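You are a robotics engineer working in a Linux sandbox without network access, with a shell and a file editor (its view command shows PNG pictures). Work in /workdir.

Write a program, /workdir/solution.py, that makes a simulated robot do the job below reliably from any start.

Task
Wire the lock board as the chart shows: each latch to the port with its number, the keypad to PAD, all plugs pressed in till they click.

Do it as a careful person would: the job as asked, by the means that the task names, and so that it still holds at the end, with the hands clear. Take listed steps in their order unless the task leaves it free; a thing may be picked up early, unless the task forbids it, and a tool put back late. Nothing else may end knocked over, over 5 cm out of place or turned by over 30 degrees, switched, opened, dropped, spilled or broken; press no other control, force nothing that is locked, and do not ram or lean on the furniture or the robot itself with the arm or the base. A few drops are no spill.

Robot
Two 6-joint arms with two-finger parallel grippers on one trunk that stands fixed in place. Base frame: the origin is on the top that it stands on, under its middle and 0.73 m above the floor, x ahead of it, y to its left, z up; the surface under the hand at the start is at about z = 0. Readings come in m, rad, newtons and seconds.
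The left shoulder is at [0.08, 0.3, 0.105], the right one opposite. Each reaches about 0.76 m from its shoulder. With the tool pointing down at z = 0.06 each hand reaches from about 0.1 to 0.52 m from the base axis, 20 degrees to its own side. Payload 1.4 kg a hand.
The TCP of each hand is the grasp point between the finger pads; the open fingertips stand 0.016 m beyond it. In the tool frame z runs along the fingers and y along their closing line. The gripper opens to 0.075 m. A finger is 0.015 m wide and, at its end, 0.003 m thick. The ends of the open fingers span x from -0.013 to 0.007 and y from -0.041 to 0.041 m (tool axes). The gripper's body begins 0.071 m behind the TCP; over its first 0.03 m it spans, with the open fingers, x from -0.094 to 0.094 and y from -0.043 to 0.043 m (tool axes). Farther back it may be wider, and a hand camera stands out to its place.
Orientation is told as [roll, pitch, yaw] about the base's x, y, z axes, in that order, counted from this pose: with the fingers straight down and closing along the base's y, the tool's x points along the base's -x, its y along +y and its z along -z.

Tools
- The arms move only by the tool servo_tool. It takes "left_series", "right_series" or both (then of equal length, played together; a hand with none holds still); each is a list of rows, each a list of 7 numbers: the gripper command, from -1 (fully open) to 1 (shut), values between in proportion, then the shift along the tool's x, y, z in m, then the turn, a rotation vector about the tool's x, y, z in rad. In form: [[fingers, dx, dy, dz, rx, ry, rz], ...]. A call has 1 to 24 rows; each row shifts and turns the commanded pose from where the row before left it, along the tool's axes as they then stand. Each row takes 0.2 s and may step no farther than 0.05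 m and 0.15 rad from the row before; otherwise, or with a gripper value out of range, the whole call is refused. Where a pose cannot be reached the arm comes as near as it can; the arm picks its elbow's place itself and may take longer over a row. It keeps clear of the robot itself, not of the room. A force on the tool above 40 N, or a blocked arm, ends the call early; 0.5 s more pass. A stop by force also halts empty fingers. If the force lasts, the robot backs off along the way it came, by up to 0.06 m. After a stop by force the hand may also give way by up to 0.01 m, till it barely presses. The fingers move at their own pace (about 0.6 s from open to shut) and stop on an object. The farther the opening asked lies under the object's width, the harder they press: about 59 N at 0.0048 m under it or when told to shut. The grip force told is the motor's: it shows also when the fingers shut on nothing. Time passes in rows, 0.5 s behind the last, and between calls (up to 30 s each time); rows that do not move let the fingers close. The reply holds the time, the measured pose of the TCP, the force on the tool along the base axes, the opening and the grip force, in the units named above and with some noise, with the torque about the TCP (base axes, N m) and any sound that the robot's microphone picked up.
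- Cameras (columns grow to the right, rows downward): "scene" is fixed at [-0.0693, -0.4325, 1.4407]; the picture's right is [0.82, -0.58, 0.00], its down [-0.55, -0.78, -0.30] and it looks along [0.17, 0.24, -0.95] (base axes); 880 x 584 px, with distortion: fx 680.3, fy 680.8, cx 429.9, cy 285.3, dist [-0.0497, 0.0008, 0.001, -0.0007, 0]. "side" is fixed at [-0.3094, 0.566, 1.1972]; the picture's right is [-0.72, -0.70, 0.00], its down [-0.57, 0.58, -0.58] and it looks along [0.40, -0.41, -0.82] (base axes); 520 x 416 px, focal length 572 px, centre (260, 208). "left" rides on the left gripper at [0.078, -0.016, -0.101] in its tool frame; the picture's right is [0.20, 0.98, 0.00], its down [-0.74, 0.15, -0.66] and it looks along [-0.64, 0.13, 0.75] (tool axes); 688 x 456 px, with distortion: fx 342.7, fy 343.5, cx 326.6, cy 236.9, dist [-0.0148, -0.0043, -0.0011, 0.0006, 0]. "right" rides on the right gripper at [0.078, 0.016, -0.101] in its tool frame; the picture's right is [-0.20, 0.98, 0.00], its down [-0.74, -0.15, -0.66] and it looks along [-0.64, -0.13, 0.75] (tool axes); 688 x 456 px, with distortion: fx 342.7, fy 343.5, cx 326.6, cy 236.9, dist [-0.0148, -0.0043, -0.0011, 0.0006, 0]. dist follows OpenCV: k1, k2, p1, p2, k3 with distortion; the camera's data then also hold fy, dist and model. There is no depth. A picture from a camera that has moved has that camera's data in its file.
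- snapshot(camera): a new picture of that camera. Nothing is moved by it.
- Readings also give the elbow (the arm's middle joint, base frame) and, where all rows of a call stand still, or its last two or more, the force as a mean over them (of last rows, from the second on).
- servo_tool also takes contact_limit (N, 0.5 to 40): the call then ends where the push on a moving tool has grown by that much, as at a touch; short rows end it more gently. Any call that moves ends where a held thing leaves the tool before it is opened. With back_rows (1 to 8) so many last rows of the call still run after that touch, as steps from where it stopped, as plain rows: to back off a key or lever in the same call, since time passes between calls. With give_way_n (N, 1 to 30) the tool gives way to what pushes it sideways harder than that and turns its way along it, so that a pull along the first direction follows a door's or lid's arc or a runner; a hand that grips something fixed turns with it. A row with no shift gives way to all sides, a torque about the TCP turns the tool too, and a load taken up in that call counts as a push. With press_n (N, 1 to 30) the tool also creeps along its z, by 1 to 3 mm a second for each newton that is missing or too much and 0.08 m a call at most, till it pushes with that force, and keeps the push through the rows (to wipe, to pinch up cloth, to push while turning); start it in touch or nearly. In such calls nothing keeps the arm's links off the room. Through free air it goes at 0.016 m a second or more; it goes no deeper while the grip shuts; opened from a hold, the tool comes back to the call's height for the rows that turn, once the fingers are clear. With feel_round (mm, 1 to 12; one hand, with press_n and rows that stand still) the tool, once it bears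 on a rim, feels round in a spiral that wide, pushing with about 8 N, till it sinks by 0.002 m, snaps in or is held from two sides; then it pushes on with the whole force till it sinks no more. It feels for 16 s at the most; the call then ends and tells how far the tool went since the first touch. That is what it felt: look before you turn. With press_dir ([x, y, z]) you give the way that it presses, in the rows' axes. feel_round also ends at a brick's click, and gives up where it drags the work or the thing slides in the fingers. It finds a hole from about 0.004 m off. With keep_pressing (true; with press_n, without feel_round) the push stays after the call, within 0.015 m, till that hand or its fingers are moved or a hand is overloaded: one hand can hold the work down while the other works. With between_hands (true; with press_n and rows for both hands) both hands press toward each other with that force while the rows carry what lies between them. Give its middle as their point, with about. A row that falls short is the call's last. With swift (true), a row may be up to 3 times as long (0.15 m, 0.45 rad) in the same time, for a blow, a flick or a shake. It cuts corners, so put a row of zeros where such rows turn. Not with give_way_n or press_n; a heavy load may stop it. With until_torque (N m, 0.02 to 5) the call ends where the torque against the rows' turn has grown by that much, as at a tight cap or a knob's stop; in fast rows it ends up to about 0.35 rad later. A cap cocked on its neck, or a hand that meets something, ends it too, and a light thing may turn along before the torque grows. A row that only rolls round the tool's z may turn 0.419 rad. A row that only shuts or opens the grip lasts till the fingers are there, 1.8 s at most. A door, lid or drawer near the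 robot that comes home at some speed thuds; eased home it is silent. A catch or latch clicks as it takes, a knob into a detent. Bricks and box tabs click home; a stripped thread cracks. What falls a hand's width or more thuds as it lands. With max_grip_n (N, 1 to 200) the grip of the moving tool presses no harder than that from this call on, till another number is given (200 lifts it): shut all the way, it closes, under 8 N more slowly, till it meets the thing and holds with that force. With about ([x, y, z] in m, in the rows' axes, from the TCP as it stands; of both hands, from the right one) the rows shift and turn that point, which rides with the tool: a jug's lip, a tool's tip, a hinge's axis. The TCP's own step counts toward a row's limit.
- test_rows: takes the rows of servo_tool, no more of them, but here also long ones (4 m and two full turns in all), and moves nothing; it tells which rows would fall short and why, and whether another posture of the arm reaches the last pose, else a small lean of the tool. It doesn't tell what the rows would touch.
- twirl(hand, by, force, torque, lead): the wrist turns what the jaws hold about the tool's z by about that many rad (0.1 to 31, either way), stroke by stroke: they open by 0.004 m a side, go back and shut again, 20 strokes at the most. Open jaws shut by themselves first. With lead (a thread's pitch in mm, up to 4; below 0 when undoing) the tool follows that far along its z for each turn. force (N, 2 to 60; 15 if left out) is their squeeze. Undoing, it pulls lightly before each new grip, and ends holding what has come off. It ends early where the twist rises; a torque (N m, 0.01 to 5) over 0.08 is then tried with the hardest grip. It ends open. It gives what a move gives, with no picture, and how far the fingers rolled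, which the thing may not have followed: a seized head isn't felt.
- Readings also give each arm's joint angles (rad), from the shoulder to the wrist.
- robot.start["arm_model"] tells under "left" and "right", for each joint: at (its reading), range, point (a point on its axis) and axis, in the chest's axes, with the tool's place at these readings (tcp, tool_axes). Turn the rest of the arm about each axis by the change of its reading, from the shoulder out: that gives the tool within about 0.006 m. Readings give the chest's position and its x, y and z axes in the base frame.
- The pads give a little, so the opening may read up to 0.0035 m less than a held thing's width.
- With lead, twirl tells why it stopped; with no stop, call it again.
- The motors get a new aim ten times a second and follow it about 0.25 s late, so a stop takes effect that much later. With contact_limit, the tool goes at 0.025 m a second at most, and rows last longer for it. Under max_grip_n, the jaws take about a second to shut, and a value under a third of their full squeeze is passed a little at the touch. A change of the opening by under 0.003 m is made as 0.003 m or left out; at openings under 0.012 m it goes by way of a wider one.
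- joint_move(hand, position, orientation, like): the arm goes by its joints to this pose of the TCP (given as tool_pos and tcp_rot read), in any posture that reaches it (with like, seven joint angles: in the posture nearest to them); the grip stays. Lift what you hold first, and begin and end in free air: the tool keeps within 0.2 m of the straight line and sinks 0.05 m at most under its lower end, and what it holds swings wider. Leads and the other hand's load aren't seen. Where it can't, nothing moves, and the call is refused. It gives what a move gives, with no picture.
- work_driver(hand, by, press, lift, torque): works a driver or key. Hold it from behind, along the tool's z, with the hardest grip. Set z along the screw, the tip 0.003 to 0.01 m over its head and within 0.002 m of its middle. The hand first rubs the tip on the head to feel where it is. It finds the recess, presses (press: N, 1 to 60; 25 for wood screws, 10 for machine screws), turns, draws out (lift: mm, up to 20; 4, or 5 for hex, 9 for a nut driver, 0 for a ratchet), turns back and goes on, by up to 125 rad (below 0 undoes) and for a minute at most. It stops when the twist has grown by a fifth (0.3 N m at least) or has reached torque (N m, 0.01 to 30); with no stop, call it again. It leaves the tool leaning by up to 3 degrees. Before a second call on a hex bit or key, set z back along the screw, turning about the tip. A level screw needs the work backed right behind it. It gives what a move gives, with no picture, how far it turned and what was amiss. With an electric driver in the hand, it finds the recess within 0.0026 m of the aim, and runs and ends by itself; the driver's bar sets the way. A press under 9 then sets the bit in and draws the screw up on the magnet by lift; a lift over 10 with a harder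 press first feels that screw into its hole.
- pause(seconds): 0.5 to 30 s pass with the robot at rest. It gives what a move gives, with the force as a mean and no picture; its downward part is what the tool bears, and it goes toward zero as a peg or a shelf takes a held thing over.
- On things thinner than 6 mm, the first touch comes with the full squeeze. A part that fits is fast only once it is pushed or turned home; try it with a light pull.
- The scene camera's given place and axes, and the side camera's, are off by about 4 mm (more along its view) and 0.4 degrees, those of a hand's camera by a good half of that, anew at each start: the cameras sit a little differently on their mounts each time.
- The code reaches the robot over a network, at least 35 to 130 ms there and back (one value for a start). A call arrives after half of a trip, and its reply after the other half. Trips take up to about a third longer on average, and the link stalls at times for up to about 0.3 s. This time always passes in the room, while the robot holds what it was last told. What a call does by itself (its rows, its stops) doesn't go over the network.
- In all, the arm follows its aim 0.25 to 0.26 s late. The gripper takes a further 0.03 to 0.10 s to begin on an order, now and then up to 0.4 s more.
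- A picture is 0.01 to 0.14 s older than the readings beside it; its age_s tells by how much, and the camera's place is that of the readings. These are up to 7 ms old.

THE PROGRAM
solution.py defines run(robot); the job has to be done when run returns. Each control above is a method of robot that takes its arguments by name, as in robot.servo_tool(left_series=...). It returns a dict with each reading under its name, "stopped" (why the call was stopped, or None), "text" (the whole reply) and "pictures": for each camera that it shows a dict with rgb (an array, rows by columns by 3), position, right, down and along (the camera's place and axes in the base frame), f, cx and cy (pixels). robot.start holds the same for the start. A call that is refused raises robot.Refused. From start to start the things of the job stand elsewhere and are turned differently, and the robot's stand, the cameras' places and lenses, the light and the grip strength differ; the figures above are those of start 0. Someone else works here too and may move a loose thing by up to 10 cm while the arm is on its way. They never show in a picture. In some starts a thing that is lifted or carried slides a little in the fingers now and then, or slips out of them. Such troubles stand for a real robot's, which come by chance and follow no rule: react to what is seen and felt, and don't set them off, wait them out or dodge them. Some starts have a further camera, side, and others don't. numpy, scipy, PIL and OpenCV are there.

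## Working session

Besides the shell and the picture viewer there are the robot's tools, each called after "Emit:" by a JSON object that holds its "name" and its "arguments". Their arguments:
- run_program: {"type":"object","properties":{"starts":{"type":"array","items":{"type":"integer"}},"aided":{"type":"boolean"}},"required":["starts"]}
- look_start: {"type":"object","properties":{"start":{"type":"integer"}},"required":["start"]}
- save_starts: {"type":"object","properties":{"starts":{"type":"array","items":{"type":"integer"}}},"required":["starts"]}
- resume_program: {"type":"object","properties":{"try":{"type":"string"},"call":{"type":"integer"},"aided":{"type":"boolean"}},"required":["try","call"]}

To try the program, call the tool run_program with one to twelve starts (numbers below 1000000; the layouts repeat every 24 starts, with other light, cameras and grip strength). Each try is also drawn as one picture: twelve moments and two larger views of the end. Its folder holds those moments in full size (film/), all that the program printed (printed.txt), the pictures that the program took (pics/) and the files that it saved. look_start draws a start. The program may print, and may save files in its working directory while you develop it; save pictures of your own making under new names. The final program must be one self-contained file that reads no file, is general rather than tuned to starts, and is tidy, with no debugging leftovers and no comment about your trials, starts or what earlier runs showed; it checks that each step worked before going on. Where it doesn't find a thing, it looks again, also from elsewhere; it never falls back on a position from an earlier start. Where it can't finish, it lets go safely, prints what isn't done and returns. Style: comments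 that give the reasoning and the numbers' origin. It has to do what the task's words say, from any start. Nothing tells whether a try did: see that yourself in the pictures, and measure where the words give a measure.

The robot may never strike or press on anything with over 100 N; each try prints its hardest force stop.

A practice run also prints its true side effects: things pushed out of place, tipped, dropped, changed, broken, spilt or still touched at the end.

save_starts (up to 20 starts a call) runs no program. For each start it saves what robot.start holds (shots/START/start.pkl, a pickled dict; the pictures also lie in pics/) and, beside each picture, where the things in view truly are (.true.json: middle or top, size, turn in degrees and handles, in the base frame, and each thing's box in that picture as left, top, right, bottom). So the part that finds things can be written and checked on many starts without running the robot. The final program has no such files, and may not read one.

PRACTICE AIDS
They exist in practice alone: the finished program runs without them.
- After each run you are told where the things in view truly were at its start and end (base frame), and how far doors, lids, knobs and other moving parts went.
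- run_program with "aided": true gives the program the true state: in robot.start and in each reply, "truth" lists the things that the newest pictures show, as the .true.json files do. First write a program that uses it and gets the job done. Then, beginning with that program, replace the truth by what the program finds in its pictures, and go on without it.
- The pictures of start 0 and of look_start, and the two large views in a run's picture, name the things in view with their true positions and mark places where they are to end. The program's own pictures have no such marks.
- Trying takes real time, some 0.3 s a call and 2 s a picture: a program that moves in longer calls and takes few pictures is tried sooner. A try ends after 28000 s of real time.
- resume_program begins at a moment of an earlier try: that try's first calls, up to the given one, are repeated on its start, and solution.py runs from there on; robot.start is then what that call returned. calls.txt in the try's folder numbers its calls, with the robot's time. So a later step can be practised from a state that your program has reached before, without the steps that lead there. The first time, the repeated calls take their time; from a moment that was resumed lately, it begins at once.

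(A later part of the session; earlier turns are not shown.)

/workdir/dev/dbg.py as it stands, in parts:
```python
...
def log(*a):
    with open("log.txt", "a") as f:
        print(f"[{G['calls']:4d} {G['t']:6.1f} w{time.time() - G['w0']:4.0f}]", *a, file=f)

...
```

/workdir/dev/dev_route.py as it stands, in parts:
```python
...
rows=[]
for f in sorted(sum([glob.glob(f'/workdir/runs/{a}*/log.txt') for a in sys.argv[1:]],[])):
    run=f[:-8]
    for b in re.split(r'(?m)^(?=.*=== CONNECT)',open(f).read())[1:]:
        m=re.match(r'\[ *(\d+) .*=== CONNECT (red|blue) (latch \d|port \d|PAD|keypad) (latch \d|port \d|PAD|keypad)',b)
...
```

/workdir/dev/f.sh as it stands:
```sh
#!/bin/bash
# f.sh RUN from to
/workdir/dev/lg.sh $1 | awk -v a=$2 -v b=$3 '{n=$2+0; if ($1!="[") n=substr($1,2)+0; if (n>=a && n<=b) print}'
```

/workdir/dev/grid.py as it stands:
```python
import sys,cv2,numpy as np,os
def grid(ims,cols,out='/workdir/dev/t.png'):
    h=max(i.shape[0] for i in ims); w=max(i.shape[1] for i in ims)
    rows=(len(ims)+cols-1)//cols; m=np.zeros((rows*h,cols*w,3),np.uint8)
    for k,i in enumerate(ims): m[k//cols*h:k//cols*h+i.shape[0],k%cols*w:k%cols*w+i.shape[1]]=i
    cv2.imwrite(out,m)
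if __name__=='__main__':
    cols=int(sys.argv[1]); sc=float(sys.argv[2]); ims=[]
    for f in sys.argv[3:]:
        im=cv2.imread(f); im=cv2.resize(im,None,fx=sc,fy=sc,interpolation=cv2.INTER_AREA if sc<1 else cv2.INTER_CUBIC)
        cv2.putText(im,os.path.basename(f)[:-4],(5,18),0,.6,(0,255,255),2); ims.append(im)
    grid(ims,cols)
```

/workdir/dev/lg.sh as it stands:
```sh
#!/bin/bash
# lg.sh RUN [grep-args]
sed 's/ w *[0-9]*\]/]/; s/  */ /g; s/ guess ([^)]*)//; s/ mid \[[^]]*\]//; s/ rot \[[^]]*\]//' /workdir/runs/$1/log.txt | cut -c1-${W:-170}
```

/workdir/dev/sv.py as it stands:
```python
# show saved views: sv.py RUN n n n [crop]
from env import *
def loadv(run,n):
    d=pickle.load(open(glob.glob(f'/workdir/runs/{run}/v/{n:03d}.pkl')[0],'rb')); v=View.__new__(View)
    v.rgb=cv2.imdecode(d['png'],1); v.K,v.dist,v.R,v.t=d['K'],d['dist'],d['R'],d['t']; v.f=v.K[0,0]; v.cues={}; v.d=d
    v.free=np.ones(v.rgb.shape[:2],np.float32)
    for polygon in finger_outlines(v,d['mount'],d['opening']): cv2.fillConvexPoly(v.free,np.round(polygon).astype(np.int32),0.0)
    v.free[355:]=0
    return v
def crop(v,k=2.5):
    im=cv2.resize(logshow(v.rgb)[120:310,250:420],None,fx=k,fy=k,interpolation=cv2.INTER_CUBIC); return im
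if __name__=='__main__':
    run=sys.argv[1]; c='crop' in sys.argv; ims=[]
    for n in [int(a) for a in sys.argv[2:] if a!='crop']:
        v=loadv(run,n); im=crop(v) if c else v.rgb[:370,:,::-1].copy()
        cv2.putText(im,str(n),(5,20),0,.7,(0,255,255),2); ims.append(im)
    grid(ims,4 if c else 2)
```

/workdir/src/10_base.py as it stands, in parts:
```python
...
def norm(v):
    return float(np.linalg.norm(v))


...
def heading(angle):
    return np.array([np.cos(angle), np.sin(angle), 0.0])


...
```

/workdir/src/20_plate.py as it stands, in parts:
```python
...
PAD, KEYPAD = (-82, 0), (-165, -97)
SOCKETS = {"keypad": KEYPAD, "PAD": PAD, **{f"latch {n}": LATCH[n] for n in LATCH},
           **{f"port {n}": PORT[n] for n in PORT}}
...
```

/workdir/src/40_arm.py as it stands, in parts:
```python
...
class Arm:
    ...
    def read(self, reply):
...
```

View /workdir/dev/t.png

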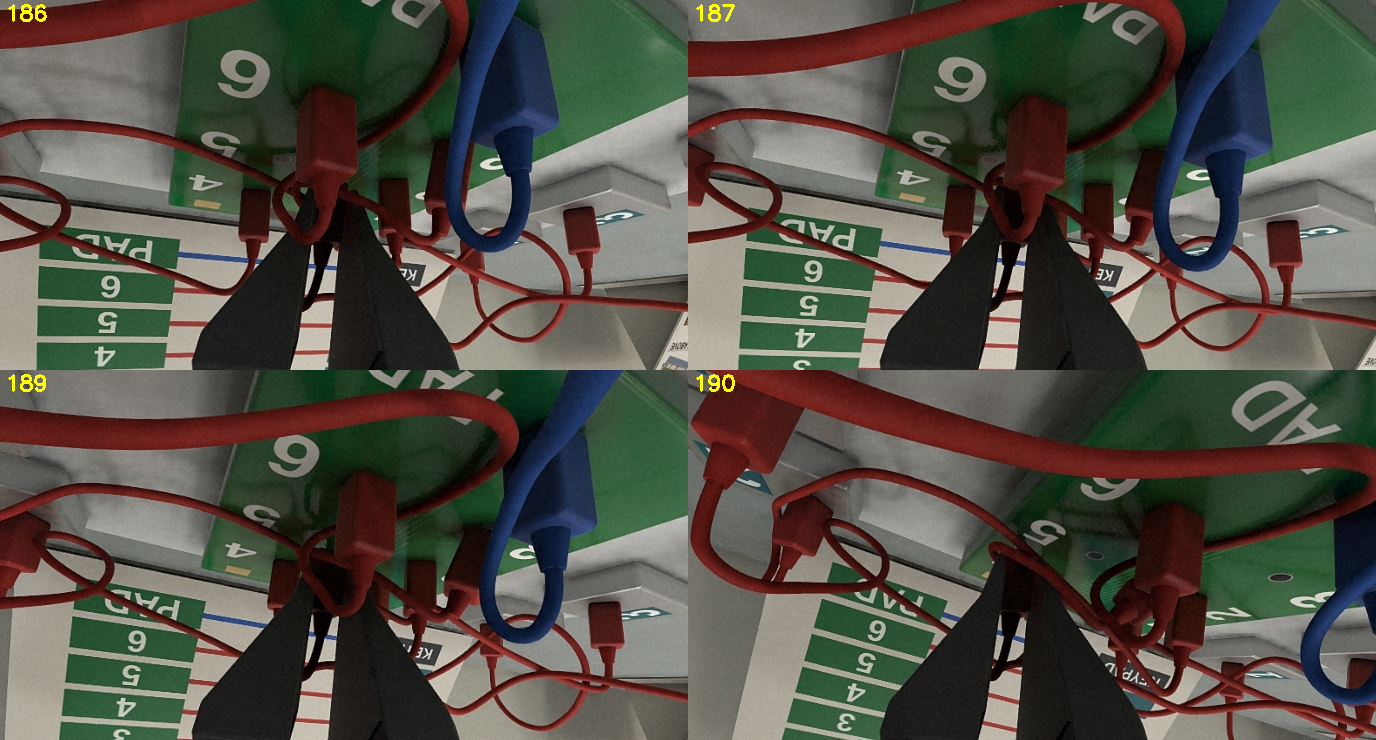

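```bash
cd /workdir/dev; cat > lands.py <<'E'
from env import *
import re,collections
rows=[]
for f in sorted(sum([glob.glob(f'/workdir/runs/{a}*/log.txt') for a in sys.argv[1:]],[])):
    if '105' in f: continue
    for b in re.split(r'(?m)^(?=.*=== CONNECT)',open(f).read())[1:]:
        i=re.search(r'\[ *(\d+) .*INSERT (latch \d|keypad|port \d|PAD) .*a(-?\d+)( n)?\) facing (\S+)',b)
        if not i: continue
        c=b[i.end():]; h=np.array(SOCKETS[i[2]],float); fa=Rd(float(i[5]))
        L=[(np.array([float(x) for x in m[0].split()]),np.array([float(x) for x in m[1].split()])) for m in re.findall(r'land \[([^\]]*)\] F \[([^\]]*)\]',c)]
        if len(L)<2: continue
        aside=9*heading(fa+np.pi/2)[:2] if 'a' not in i[2][:3].replace('lat','') and i[2] not in('PAD','keypad') else np.array([14,0])
        m0=L[0][0][:2]-h-aside; m1=L[1][0][:2]-h; m2=L[2][0][:2]-h if len(L)>2 else np.zeros(2)
        rows.append((norm(m0),norm(m1),norm(m0+m1),L[0][0][2],len(L),'pop' in c,'RECOVER' in c,'  END ' in b and 'LAYOUT' not in b,f[14:-8],i[1],i[2],i[3],i[5]))
A=np.array([r[:8] for r in rows],float)
print(len(A),[np.percentile(A[:,k],[50,90,97,99]).round(1) for k in range(4)])
for r in sorted(rows,key=lambda r:-r[2]):
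    if r[2]>11 or r[5] or r[3]>24: print('%4.1f %4.1f %4.1f z%4.1f n%2d'%r[:5],'POP'*r[5],'REC'*r[6],'tied'*r[7],*r[8:])
E
python3 lands.py 039 041 043 044
```

```text
800 [array([1.6, 3.8, 6.6, 9.1]), array([0.8, 2.1, 3.5, 5.5]), array([ 1.7,  3.9,  6.5, 10.9]), array([17.2, 18.2, 18.7, 19.2])]
31.2 30.0 61.2 z16.7 n 6 POP  tied 039_start49 678 port 4 44 120
30.1 12.7 42.8 z18.0 n18 POP REC tied 044_start108 671 port 5 35 195
23.2  6.7 29.9 z17.2 n 9   tied 041_start48 710 port 5 31 180
19.4  2.4 21.7 z16.7 n 3   tied 044_start109 627 port 5 42 180
 9.5  7.7 17.1 z17.8 n 4   tied 044_start106 400 port 6 24 150
 7.5  6.3 13.9 z29.3 n30  REC  044_start117 1076 latch 5 43 255
 9.8  2.9 12.4 z17.3 n 3    043_start72 989 port 5 25 255
 9.1  4.7 12.0 z16.9 n 3   tied 041_start33 302 port 4 33 120
 2.9  1.2  3.8 z16.9 n 2 POP  tied 043_start77 678 port 5 23 240
 3.1  5.5  3.6 z35.4 n14  REC tied 041_start45 281 port 4 33 120
 5.2  4.6  2.0 z18.1 n22 POP REC tied 044_start110 993 port 5 0 272
 2.6  1.1  1.5 z17.9 n 2 POP  tied 039_start51 768 port 6 -0 105
 0.9  0.3  1.1 z17.7 n 2 POP  tied 041_start37 394 port 6 -7 60
 1.2  0.6  1.1 z18.9 n14 POP REC  044_start113 35 keypad 33 270
 1.7  1.6  1.1 z17.3 n 2 POP  tied 044_start100 284 port 4 37 120
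```

```bash
cd /workdir/dev; W=165 ./f.sh 044_start113 815 935 | grep "CONNECT\|RECOVER\|!!\|LAYING\|END\|RAISED\|TURN\|INSERT\|land\|rise latch 5\|rise port 5" | cut -c1-140; cat ../runs/044_start113/printed.txt | head -30
```

```text
[ 816 1248.0] INSERT latch 5 (x-8.6 y-0.2 z13.4 a19) facing 255
[ 819 1254.2] land [-91.4 143.9 18.2] F [ 0.6 -0.1 9. ]
[ 821 1257.2] land [-97.8 150. 16.3] F [0.1 0.4 6. ]
[ 823 1260.2] land [-96.5 151.7 19.3] F [-1.4 -0.6 6.7]
[ 825 1263.1] land [-98.1 153.3 19.3] F [-0.1 1.5 7.1]
[ 827 1266.0] land [-98.2 149.3 17.1] F [-3. 0.3 5.4]
[ 829 1268.9] land [-99.9 145.4 19.1] F [-0.4 -0.1 7.8]
[ 831 1271.7] land [-98. 149.4 17. ] F [0.3 0.7 6.1]
[ 834 1275.3] !! servo_tool heard snap stopped None
[ 838 1279.7] === CONNECT red port 5 latch 5
[ 842 1284.8] END r[-179.7 331.8 8.7] hd98 tl90 y0.1 q0.86
[ 853 1305.0] TURN (x13.5 y-0.0 z7.7 a91 n) -> 25 at [-115.5 202. 18. ] way [ 0. -1. 0.] tilts [-38.9 -20. ]
[ 867 1321.5] INSERT port 5 (x5.3 y-0.1 z19.3 a31 n) facing 210
[ 870 1327.0] land [ -2.4 -39.2 16.9] F [-0.1 -0.8 5.8]
[ 872 1330.2] land [ 1.4 -26.9 17. ] F [ 0.9 -1.6 5.2]
[ 874 1332.2] !! servo_tool heard snap stopped None
[ 878 1336.6] === CONNECT inspect
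[ 880 1338.6] rise latch 5: 2.99 w9.4 [0.035]
[ 880 1338.6] rise port 5: -0.26 w2.0 [0.032]
[ 882 1340.7] rise port 5: -0.43 w5.2 [0.032]
[ 882 1340.7] RAISED {'keypad': np.float64(4.0), 'latch 2': np.float64(1.3), 'latch 5': np.float64(2.9)}
[ 882 1340.7] === CONNECT press keypad
[ 899 1360.8] === CONNECT press latch 2
[ 914 1379.4] === CONNECT press latch 5
[ 928 1397.4] === CONNECT inspect
[ 930 1399.7] rise port 5: -0.07 w7.9 [0.032]
[ 932 1402.1] rise port 5: -0.06 w5.2 [0.032]
Setback: the plug does not click into keypad
Setback: the left arm does not reach
Setback: the plug can't be pushed in as it is held
Setback: the plug is no longer where it was
Setback: the plug does not click into latch 5
Setback: the left arm was stopped: stopped in row 4 (left hand): the held thing left the tool; the commanded pose is now the measured one
Setback: something holds the left hand back
The plug has come out of keypad
Setback: the plug can't be pushed in as it is held
Setback: the plug can't be pushed in as it is held
Setback: the fingers hold no plug by its body
The plug has come out of PAD
seated 14 t 2193.1 wall 4357
```

```bash
cd /workdir/dev; W=165 ./f.sh 044_start113 928 1100 | grep "CONNECT\|RECOVER\|!!\|LAYING\|END\|RAISED\|TURN\|INSERT\|land\|rise latch 5\|rise port 5\|rise keyp\|bear .* -18\|bear .* 1[05]\.\]" | cut -c1-140;  W=165 ./f.sh 044_start113 882 928 | grep "bear\|!!"; W=165 ./f.sh 044_start113 928 960 | grep -o " v[0-9]* " | tr -d '\n'
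```

```text
[ 928 1397.4] === CONNECT inspect
[ 930 1399.7] rise keypad: -0.46 w7.3 []
[ 930 1399.7] rise port 5: -0.07 w7.9 [0.032]
[ 932 1402.1] rise port 5: -0.06 w5.2 [0.032]
[ 936 1407.2] rise latch 5: 2.37 w3.3 [0.033]
[ 936 1407.2] rise port 5: 0.16 w10.7 [0.032]
[ 938 1408.3] rise latch 5: 2.53 w4.9 [0.033]
[ 938 1408.3] rise port 5: -0.11 w9.6 [0.032]
[ 938 1408.3] RAISED {'latch 5': np.float64(2.3)}
[ 938 1408.3] === CONNECT press latch 5
[ 949 1421.6] !! servo_tool heard pop stopped None
[ 949 1421.6] bear [ 0. 0. 10.] aim [-98. 150. 21.] got [-90.6 151.7 39.5] F [ 0.5 0.1 -1.9]
[ 951 1422.4] INSERT latch 5 (x-7.7 y-0.2 z5.7 a17 n) facing 180
[ 954 1427.3] land [-101.4 135.9 18.8] F [-2.2 -0.2 7.8]
[ 956 1430.5] land [-98.3 149.7 16.2] F [ 0.1 -0.5 6.6]
[ 958 1432.5] bear [ -0. -0. -18.] aim [-98. 150. 9.] got [-98.8 149.1 10.1] F [ 0.7 -1.2 21.6]
[ 966 1442.9] land [-100.6 154.5 18.6] F [0.3 1.2 9.7]
[ 968 1446.1] land [-94.8 150.2 17.6] F [-0.7 -0.7 8.4]
[ 970 1449.1] land [-101.1 148.6 18. ] F [-0.1 0. 10.5]
[ 972 1452.1] land [-97.6 150.4 15.6] F [1. 0.8 7.1]
[ 974 1454.0] bear [ -0. -0. -18.] aim [-98. 150. 9.] got [-98. 148.4 9.9] F [-2.1 -0.8 17.9]
[ 982 1464.1] land [-101.3 136.5 18.1] F [0.1 0.5 7.2]
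[ 984 1467.4] land [-97.7 150.2 16.3] F [0.3 0. 6.3]
[ 986 1469.3] bear [ -0. -0. -18.] aim [-98. 150. 9.] got [-97.8 148.4 10.4] F [-0.1 0.7 19.9]
[ 989 1473.4] RECOVER <run_path>.Setback: the plug does not click into latch 5
[ 995 1479.5] === CONNECT red latch 5 port 5
[ 999 1485.6] END r[-58.1 135.4 21.9] hd179 tl90 y1.0 q0.88
[1008 1505.5] TURN (x2.6 y0.1 z9.6 a87) -> 25 at [-80.5 202. 18. ] way [ 0. -1. 0.] tilts [-34.5 -20. ]
[1014 1514.4] !! servo_tool heard None stopped stopped in row 4 (left hand): the held thing left the tool; the commanded pose is now the mea
[1015 1515.7] RECOVER <run_path>.Setback: the left arm was stopped: stopped in row 4 (left hand): the held thing left the tool; the commande
[1021 1524.0] === CONNECT red latch 5 port 5
[1025 1530.9] END r[-68.3 124.8 11.7] hd-123 tl78 y0.0 q0.77
[1025 1530.9] LAYING [-140. -50. 2.]
[1036 1558.4] !! servo_tool heard pop stopped None
[1036 1558.4] bear [ 0. 0. 10.] aim [ 0. -28. 21.] got [ 11.4 -30.6 46.9] F [ 2.4 -0.5 -0.2]
[1042 1570.4] INSERT port 5 (x-3.1 y-0.1 z8.5 a13 n) facing 105
[1045 1576.5] land [ -8.9 -30.1 17. ] F [-0.8 -1.2 8.4]
[1047 1579.7] land [ 0.1 -27.7 16.6] F [ 0.8 -2.2 4.9]
[1049 1581.7] !! servo_tool heard snap stopped None
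[1049 1581.7] bear [ -0. -0. -18.] aim [ 0. -28. 9.] got [ -1.5 -28.3 8.5] F [-2.8 0.4 19.1]
[1053 1586.1] === CONNECT red latch 5 port 5
[1053 1586.1] LAYING [-140. -50. 2.]
[1063 1608.3] !! servo_tool heard pop stopped None
[1063 1608.3] bear [ 0. 0. 10.] aim [ 0. -28. 21.] got [ 12.9 -30.9 40.6] F [ 0.9 -0.5 -2.4]
[1068 1619.3] INSERT port 5 (x-3.3 y-0.0 z9.1 a18) facing 105
[1071 1625.0] land [ -8.4 -31. 17.2] F [-1.8 -0.6 7.5]
[1073 1628.1] land [ -0.1 -27.8 15.8] F [-2.2 -1.7 4.8]
[1075 1630.1] !! servo_tool heard snap stopped None
[1075 1630.1] bear [ -0. -0. -18.] aim [ 0. -28. 9.] got [ -1.2 -29. 8. ] F [-1.9 -0.2 20.9]
[1079 1634.8] === CONNECT red latch 5 port 5
[1085 1649.6] END r[-117.2 -39.8 12.8] hd69 tl92 y0.8 q0.92
[1095 1663.0] TURN (x1.4 y0.0 z13.4 a91) -> 25 at [-80. 70. 18.] way [-0.3 -0.9 0. ] tilts [-39.2 -20. ]
[1097 1671.4] RECOVER <run_path>.Setback: something holds the left hand back
[1099 1675.9] !! servo_tool heard pop stopped None
[ 895 1356.5] bear [ -0. -0. -18.] aim [-165. -97. 6.] got [-168.5 -96.6 7.5] F [ 1.9 -1.7 17.8]
[ 910 1375.2] bear [ -0. -0. -18.] aim [ 62. -150. 9.] got [ 58.5 -148.4 6.9] F [-4.4 3.9 15.9]
[ 924 1393.0] bear [ -0. -0. -18.] aim [-98. 150. 9.] got [-98. 149.2 8.7] F [ 1.7 0.2 15.5]
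 v230  v231  v232  v233  v234  v235  v236  v237  v238  v239  v240 
```

```bash
cd /workdir/dev; W=165 ./f.sh 044_start113 936 990 | grep "held (\|bear" | cut -c1-150; python3 sv.py 044_start113 233 235 236 240
```

```text
[ 949 1421.6] bear [ 0. 0. 10.] aim [-98. 150. 21.] got [-90.6 151.7 39.5] F [ 0.5 0.1 -1.9]
[ 951 1422.4] held (x-7.7 y-0.2 z5.7 a17 n) q0.68 span 14.2 tip [-89.4 148.3 68.4] TRUE[-103.7 151.1 90.8] hd-105 tl3
[ 953 1424.0] held (x-6.9 y-0.0 z5.0 a11 n) q0.60 span 14.2 tip [-102.2 137.3 49.9] TRUE[-116.7 141.1 71.8] hd-90 tl1
[ 953 1424.0] held (x-6.5 y-0.1 z4.5 a11 n) q0.62 span 14.2 tip [-102.4 137.2 50.3] TRUE[-116.7 141.1 71.8] hd-90 tl1
[ 955 1427.3] held (x-8.0 y-0.1 z5.9 a18 n) q0.50 span 14.2 tip [-102.7 136.1 18.2] TRUE[-113.7 139.1 39.8] hd-90 tl6
[ 955 1427.3] held (x-6.0 y-0.3 z4.1 a23 n) q0.39 span 14.2 tip [-106.6 136. 19.8] TRUE[-113.7 139.1 39.8] hd-90 tl6
[ 958 1432.5] bear [ -0. -0. -18.] aim [-98. 150. 9.] got [-98.8 149.1 10.1] F [ 0.7 -1.2 21.6]
[ 959 1434.3] bear [ -0. -0. -26.] aim [-98. 150. 9.] got [-101.4 146.9 5.8] F [-0.9 1.1 24.1]
[ 962 1436.9] held (x-7.2 y-0.2 z5.4 a12 n) q0.50 span 14.2 tip [-100.9 145.3 31.9] TRUE[-115.7 148.1 53.8] hd-90 tl1
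[ 962 1436.9] held (x-7.4 y-0.1 z5.7 a13 n) q0.51 span 14.2 tip [-100.7 145.4 31.7] TRUE[-115.7 148.1 53.8] hd-90 tl1
[ 965 1439.4] held (x-7.3 y-0.2 z5.4 a15 n) q0.74 span 14.2 tip [-105.7 145.1 56.7] TRUE[-119.7 149.1 78.8] hd-62 tl1
[ 967 1442.9] held (x-7.4 y-0.3 z5.4 a15 n) q0.77 span 14.2 tip [-100.3 154.9 18.6] TRUE[-112.7 158.1 40.8] hd-90 tl3
[ 974 1454.0] bear [ -0. -0. -18.] aim [-98. 150. 9.] got [-98. 148.4 9.9] F [-2.1 -0.8 17.9]
[ 975 1455.8] bear [ -0. -0. -26.] aim [-98. 150. 9.] got [-100.9 147. 5.7] F [ 0.4 0. 24.8]
[ 978 1458.1] held (x-7.6 y-0.1 z5.8 a13 n) q0.46 span 14.2 tip [-100.3 147.4 30.9] TRUE[-114.7 150.1 52.8] hd-90 tl2
[ 978 1458.1] held (x-7.7 y-0.0 z5.9 a14 n) q0.46 span 14.2 tip [-100.3 147.4 30.8] TRUE[-114.7 150.1 52.8] hd-90 tl2
[ 981 1460.7] held (x-7.6 y-0.2 z5.6 a15 n) q0.85 span 14.2 tip [-105.2 147.9 56. ] TRUE[-117.7 152.1 77.8] hd-62 tl3
[ 983 1464.1] held (x-8.1 y0.1 z5.9 a22 n) q0.34 span 14.2 tip [-102.8 137.3 18.2] TRUE[-113.7 140.1 40.8] hd-90 tl2
[ 983 1464.1] held (x-3.6 y0.3 z1.1 a4 n) q0.28 span 14.2 tip [-101.6 137.6 21.9] TRUE[-113.7 140.1 40.8] hd-90 tl2
[ 986 1469.3] bear [ -0. -0. -18.] aim [-98. 150. 9.] got [-97.8 148.4 10.4] F [-0.1 0.7 19.9]
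[ 987 1471.1] bear [ -0. -0. -26.] aim [-98. 150. 9.] got [-101.6 148.1 5.7] F [-1.6 -0.8 25.5]
```

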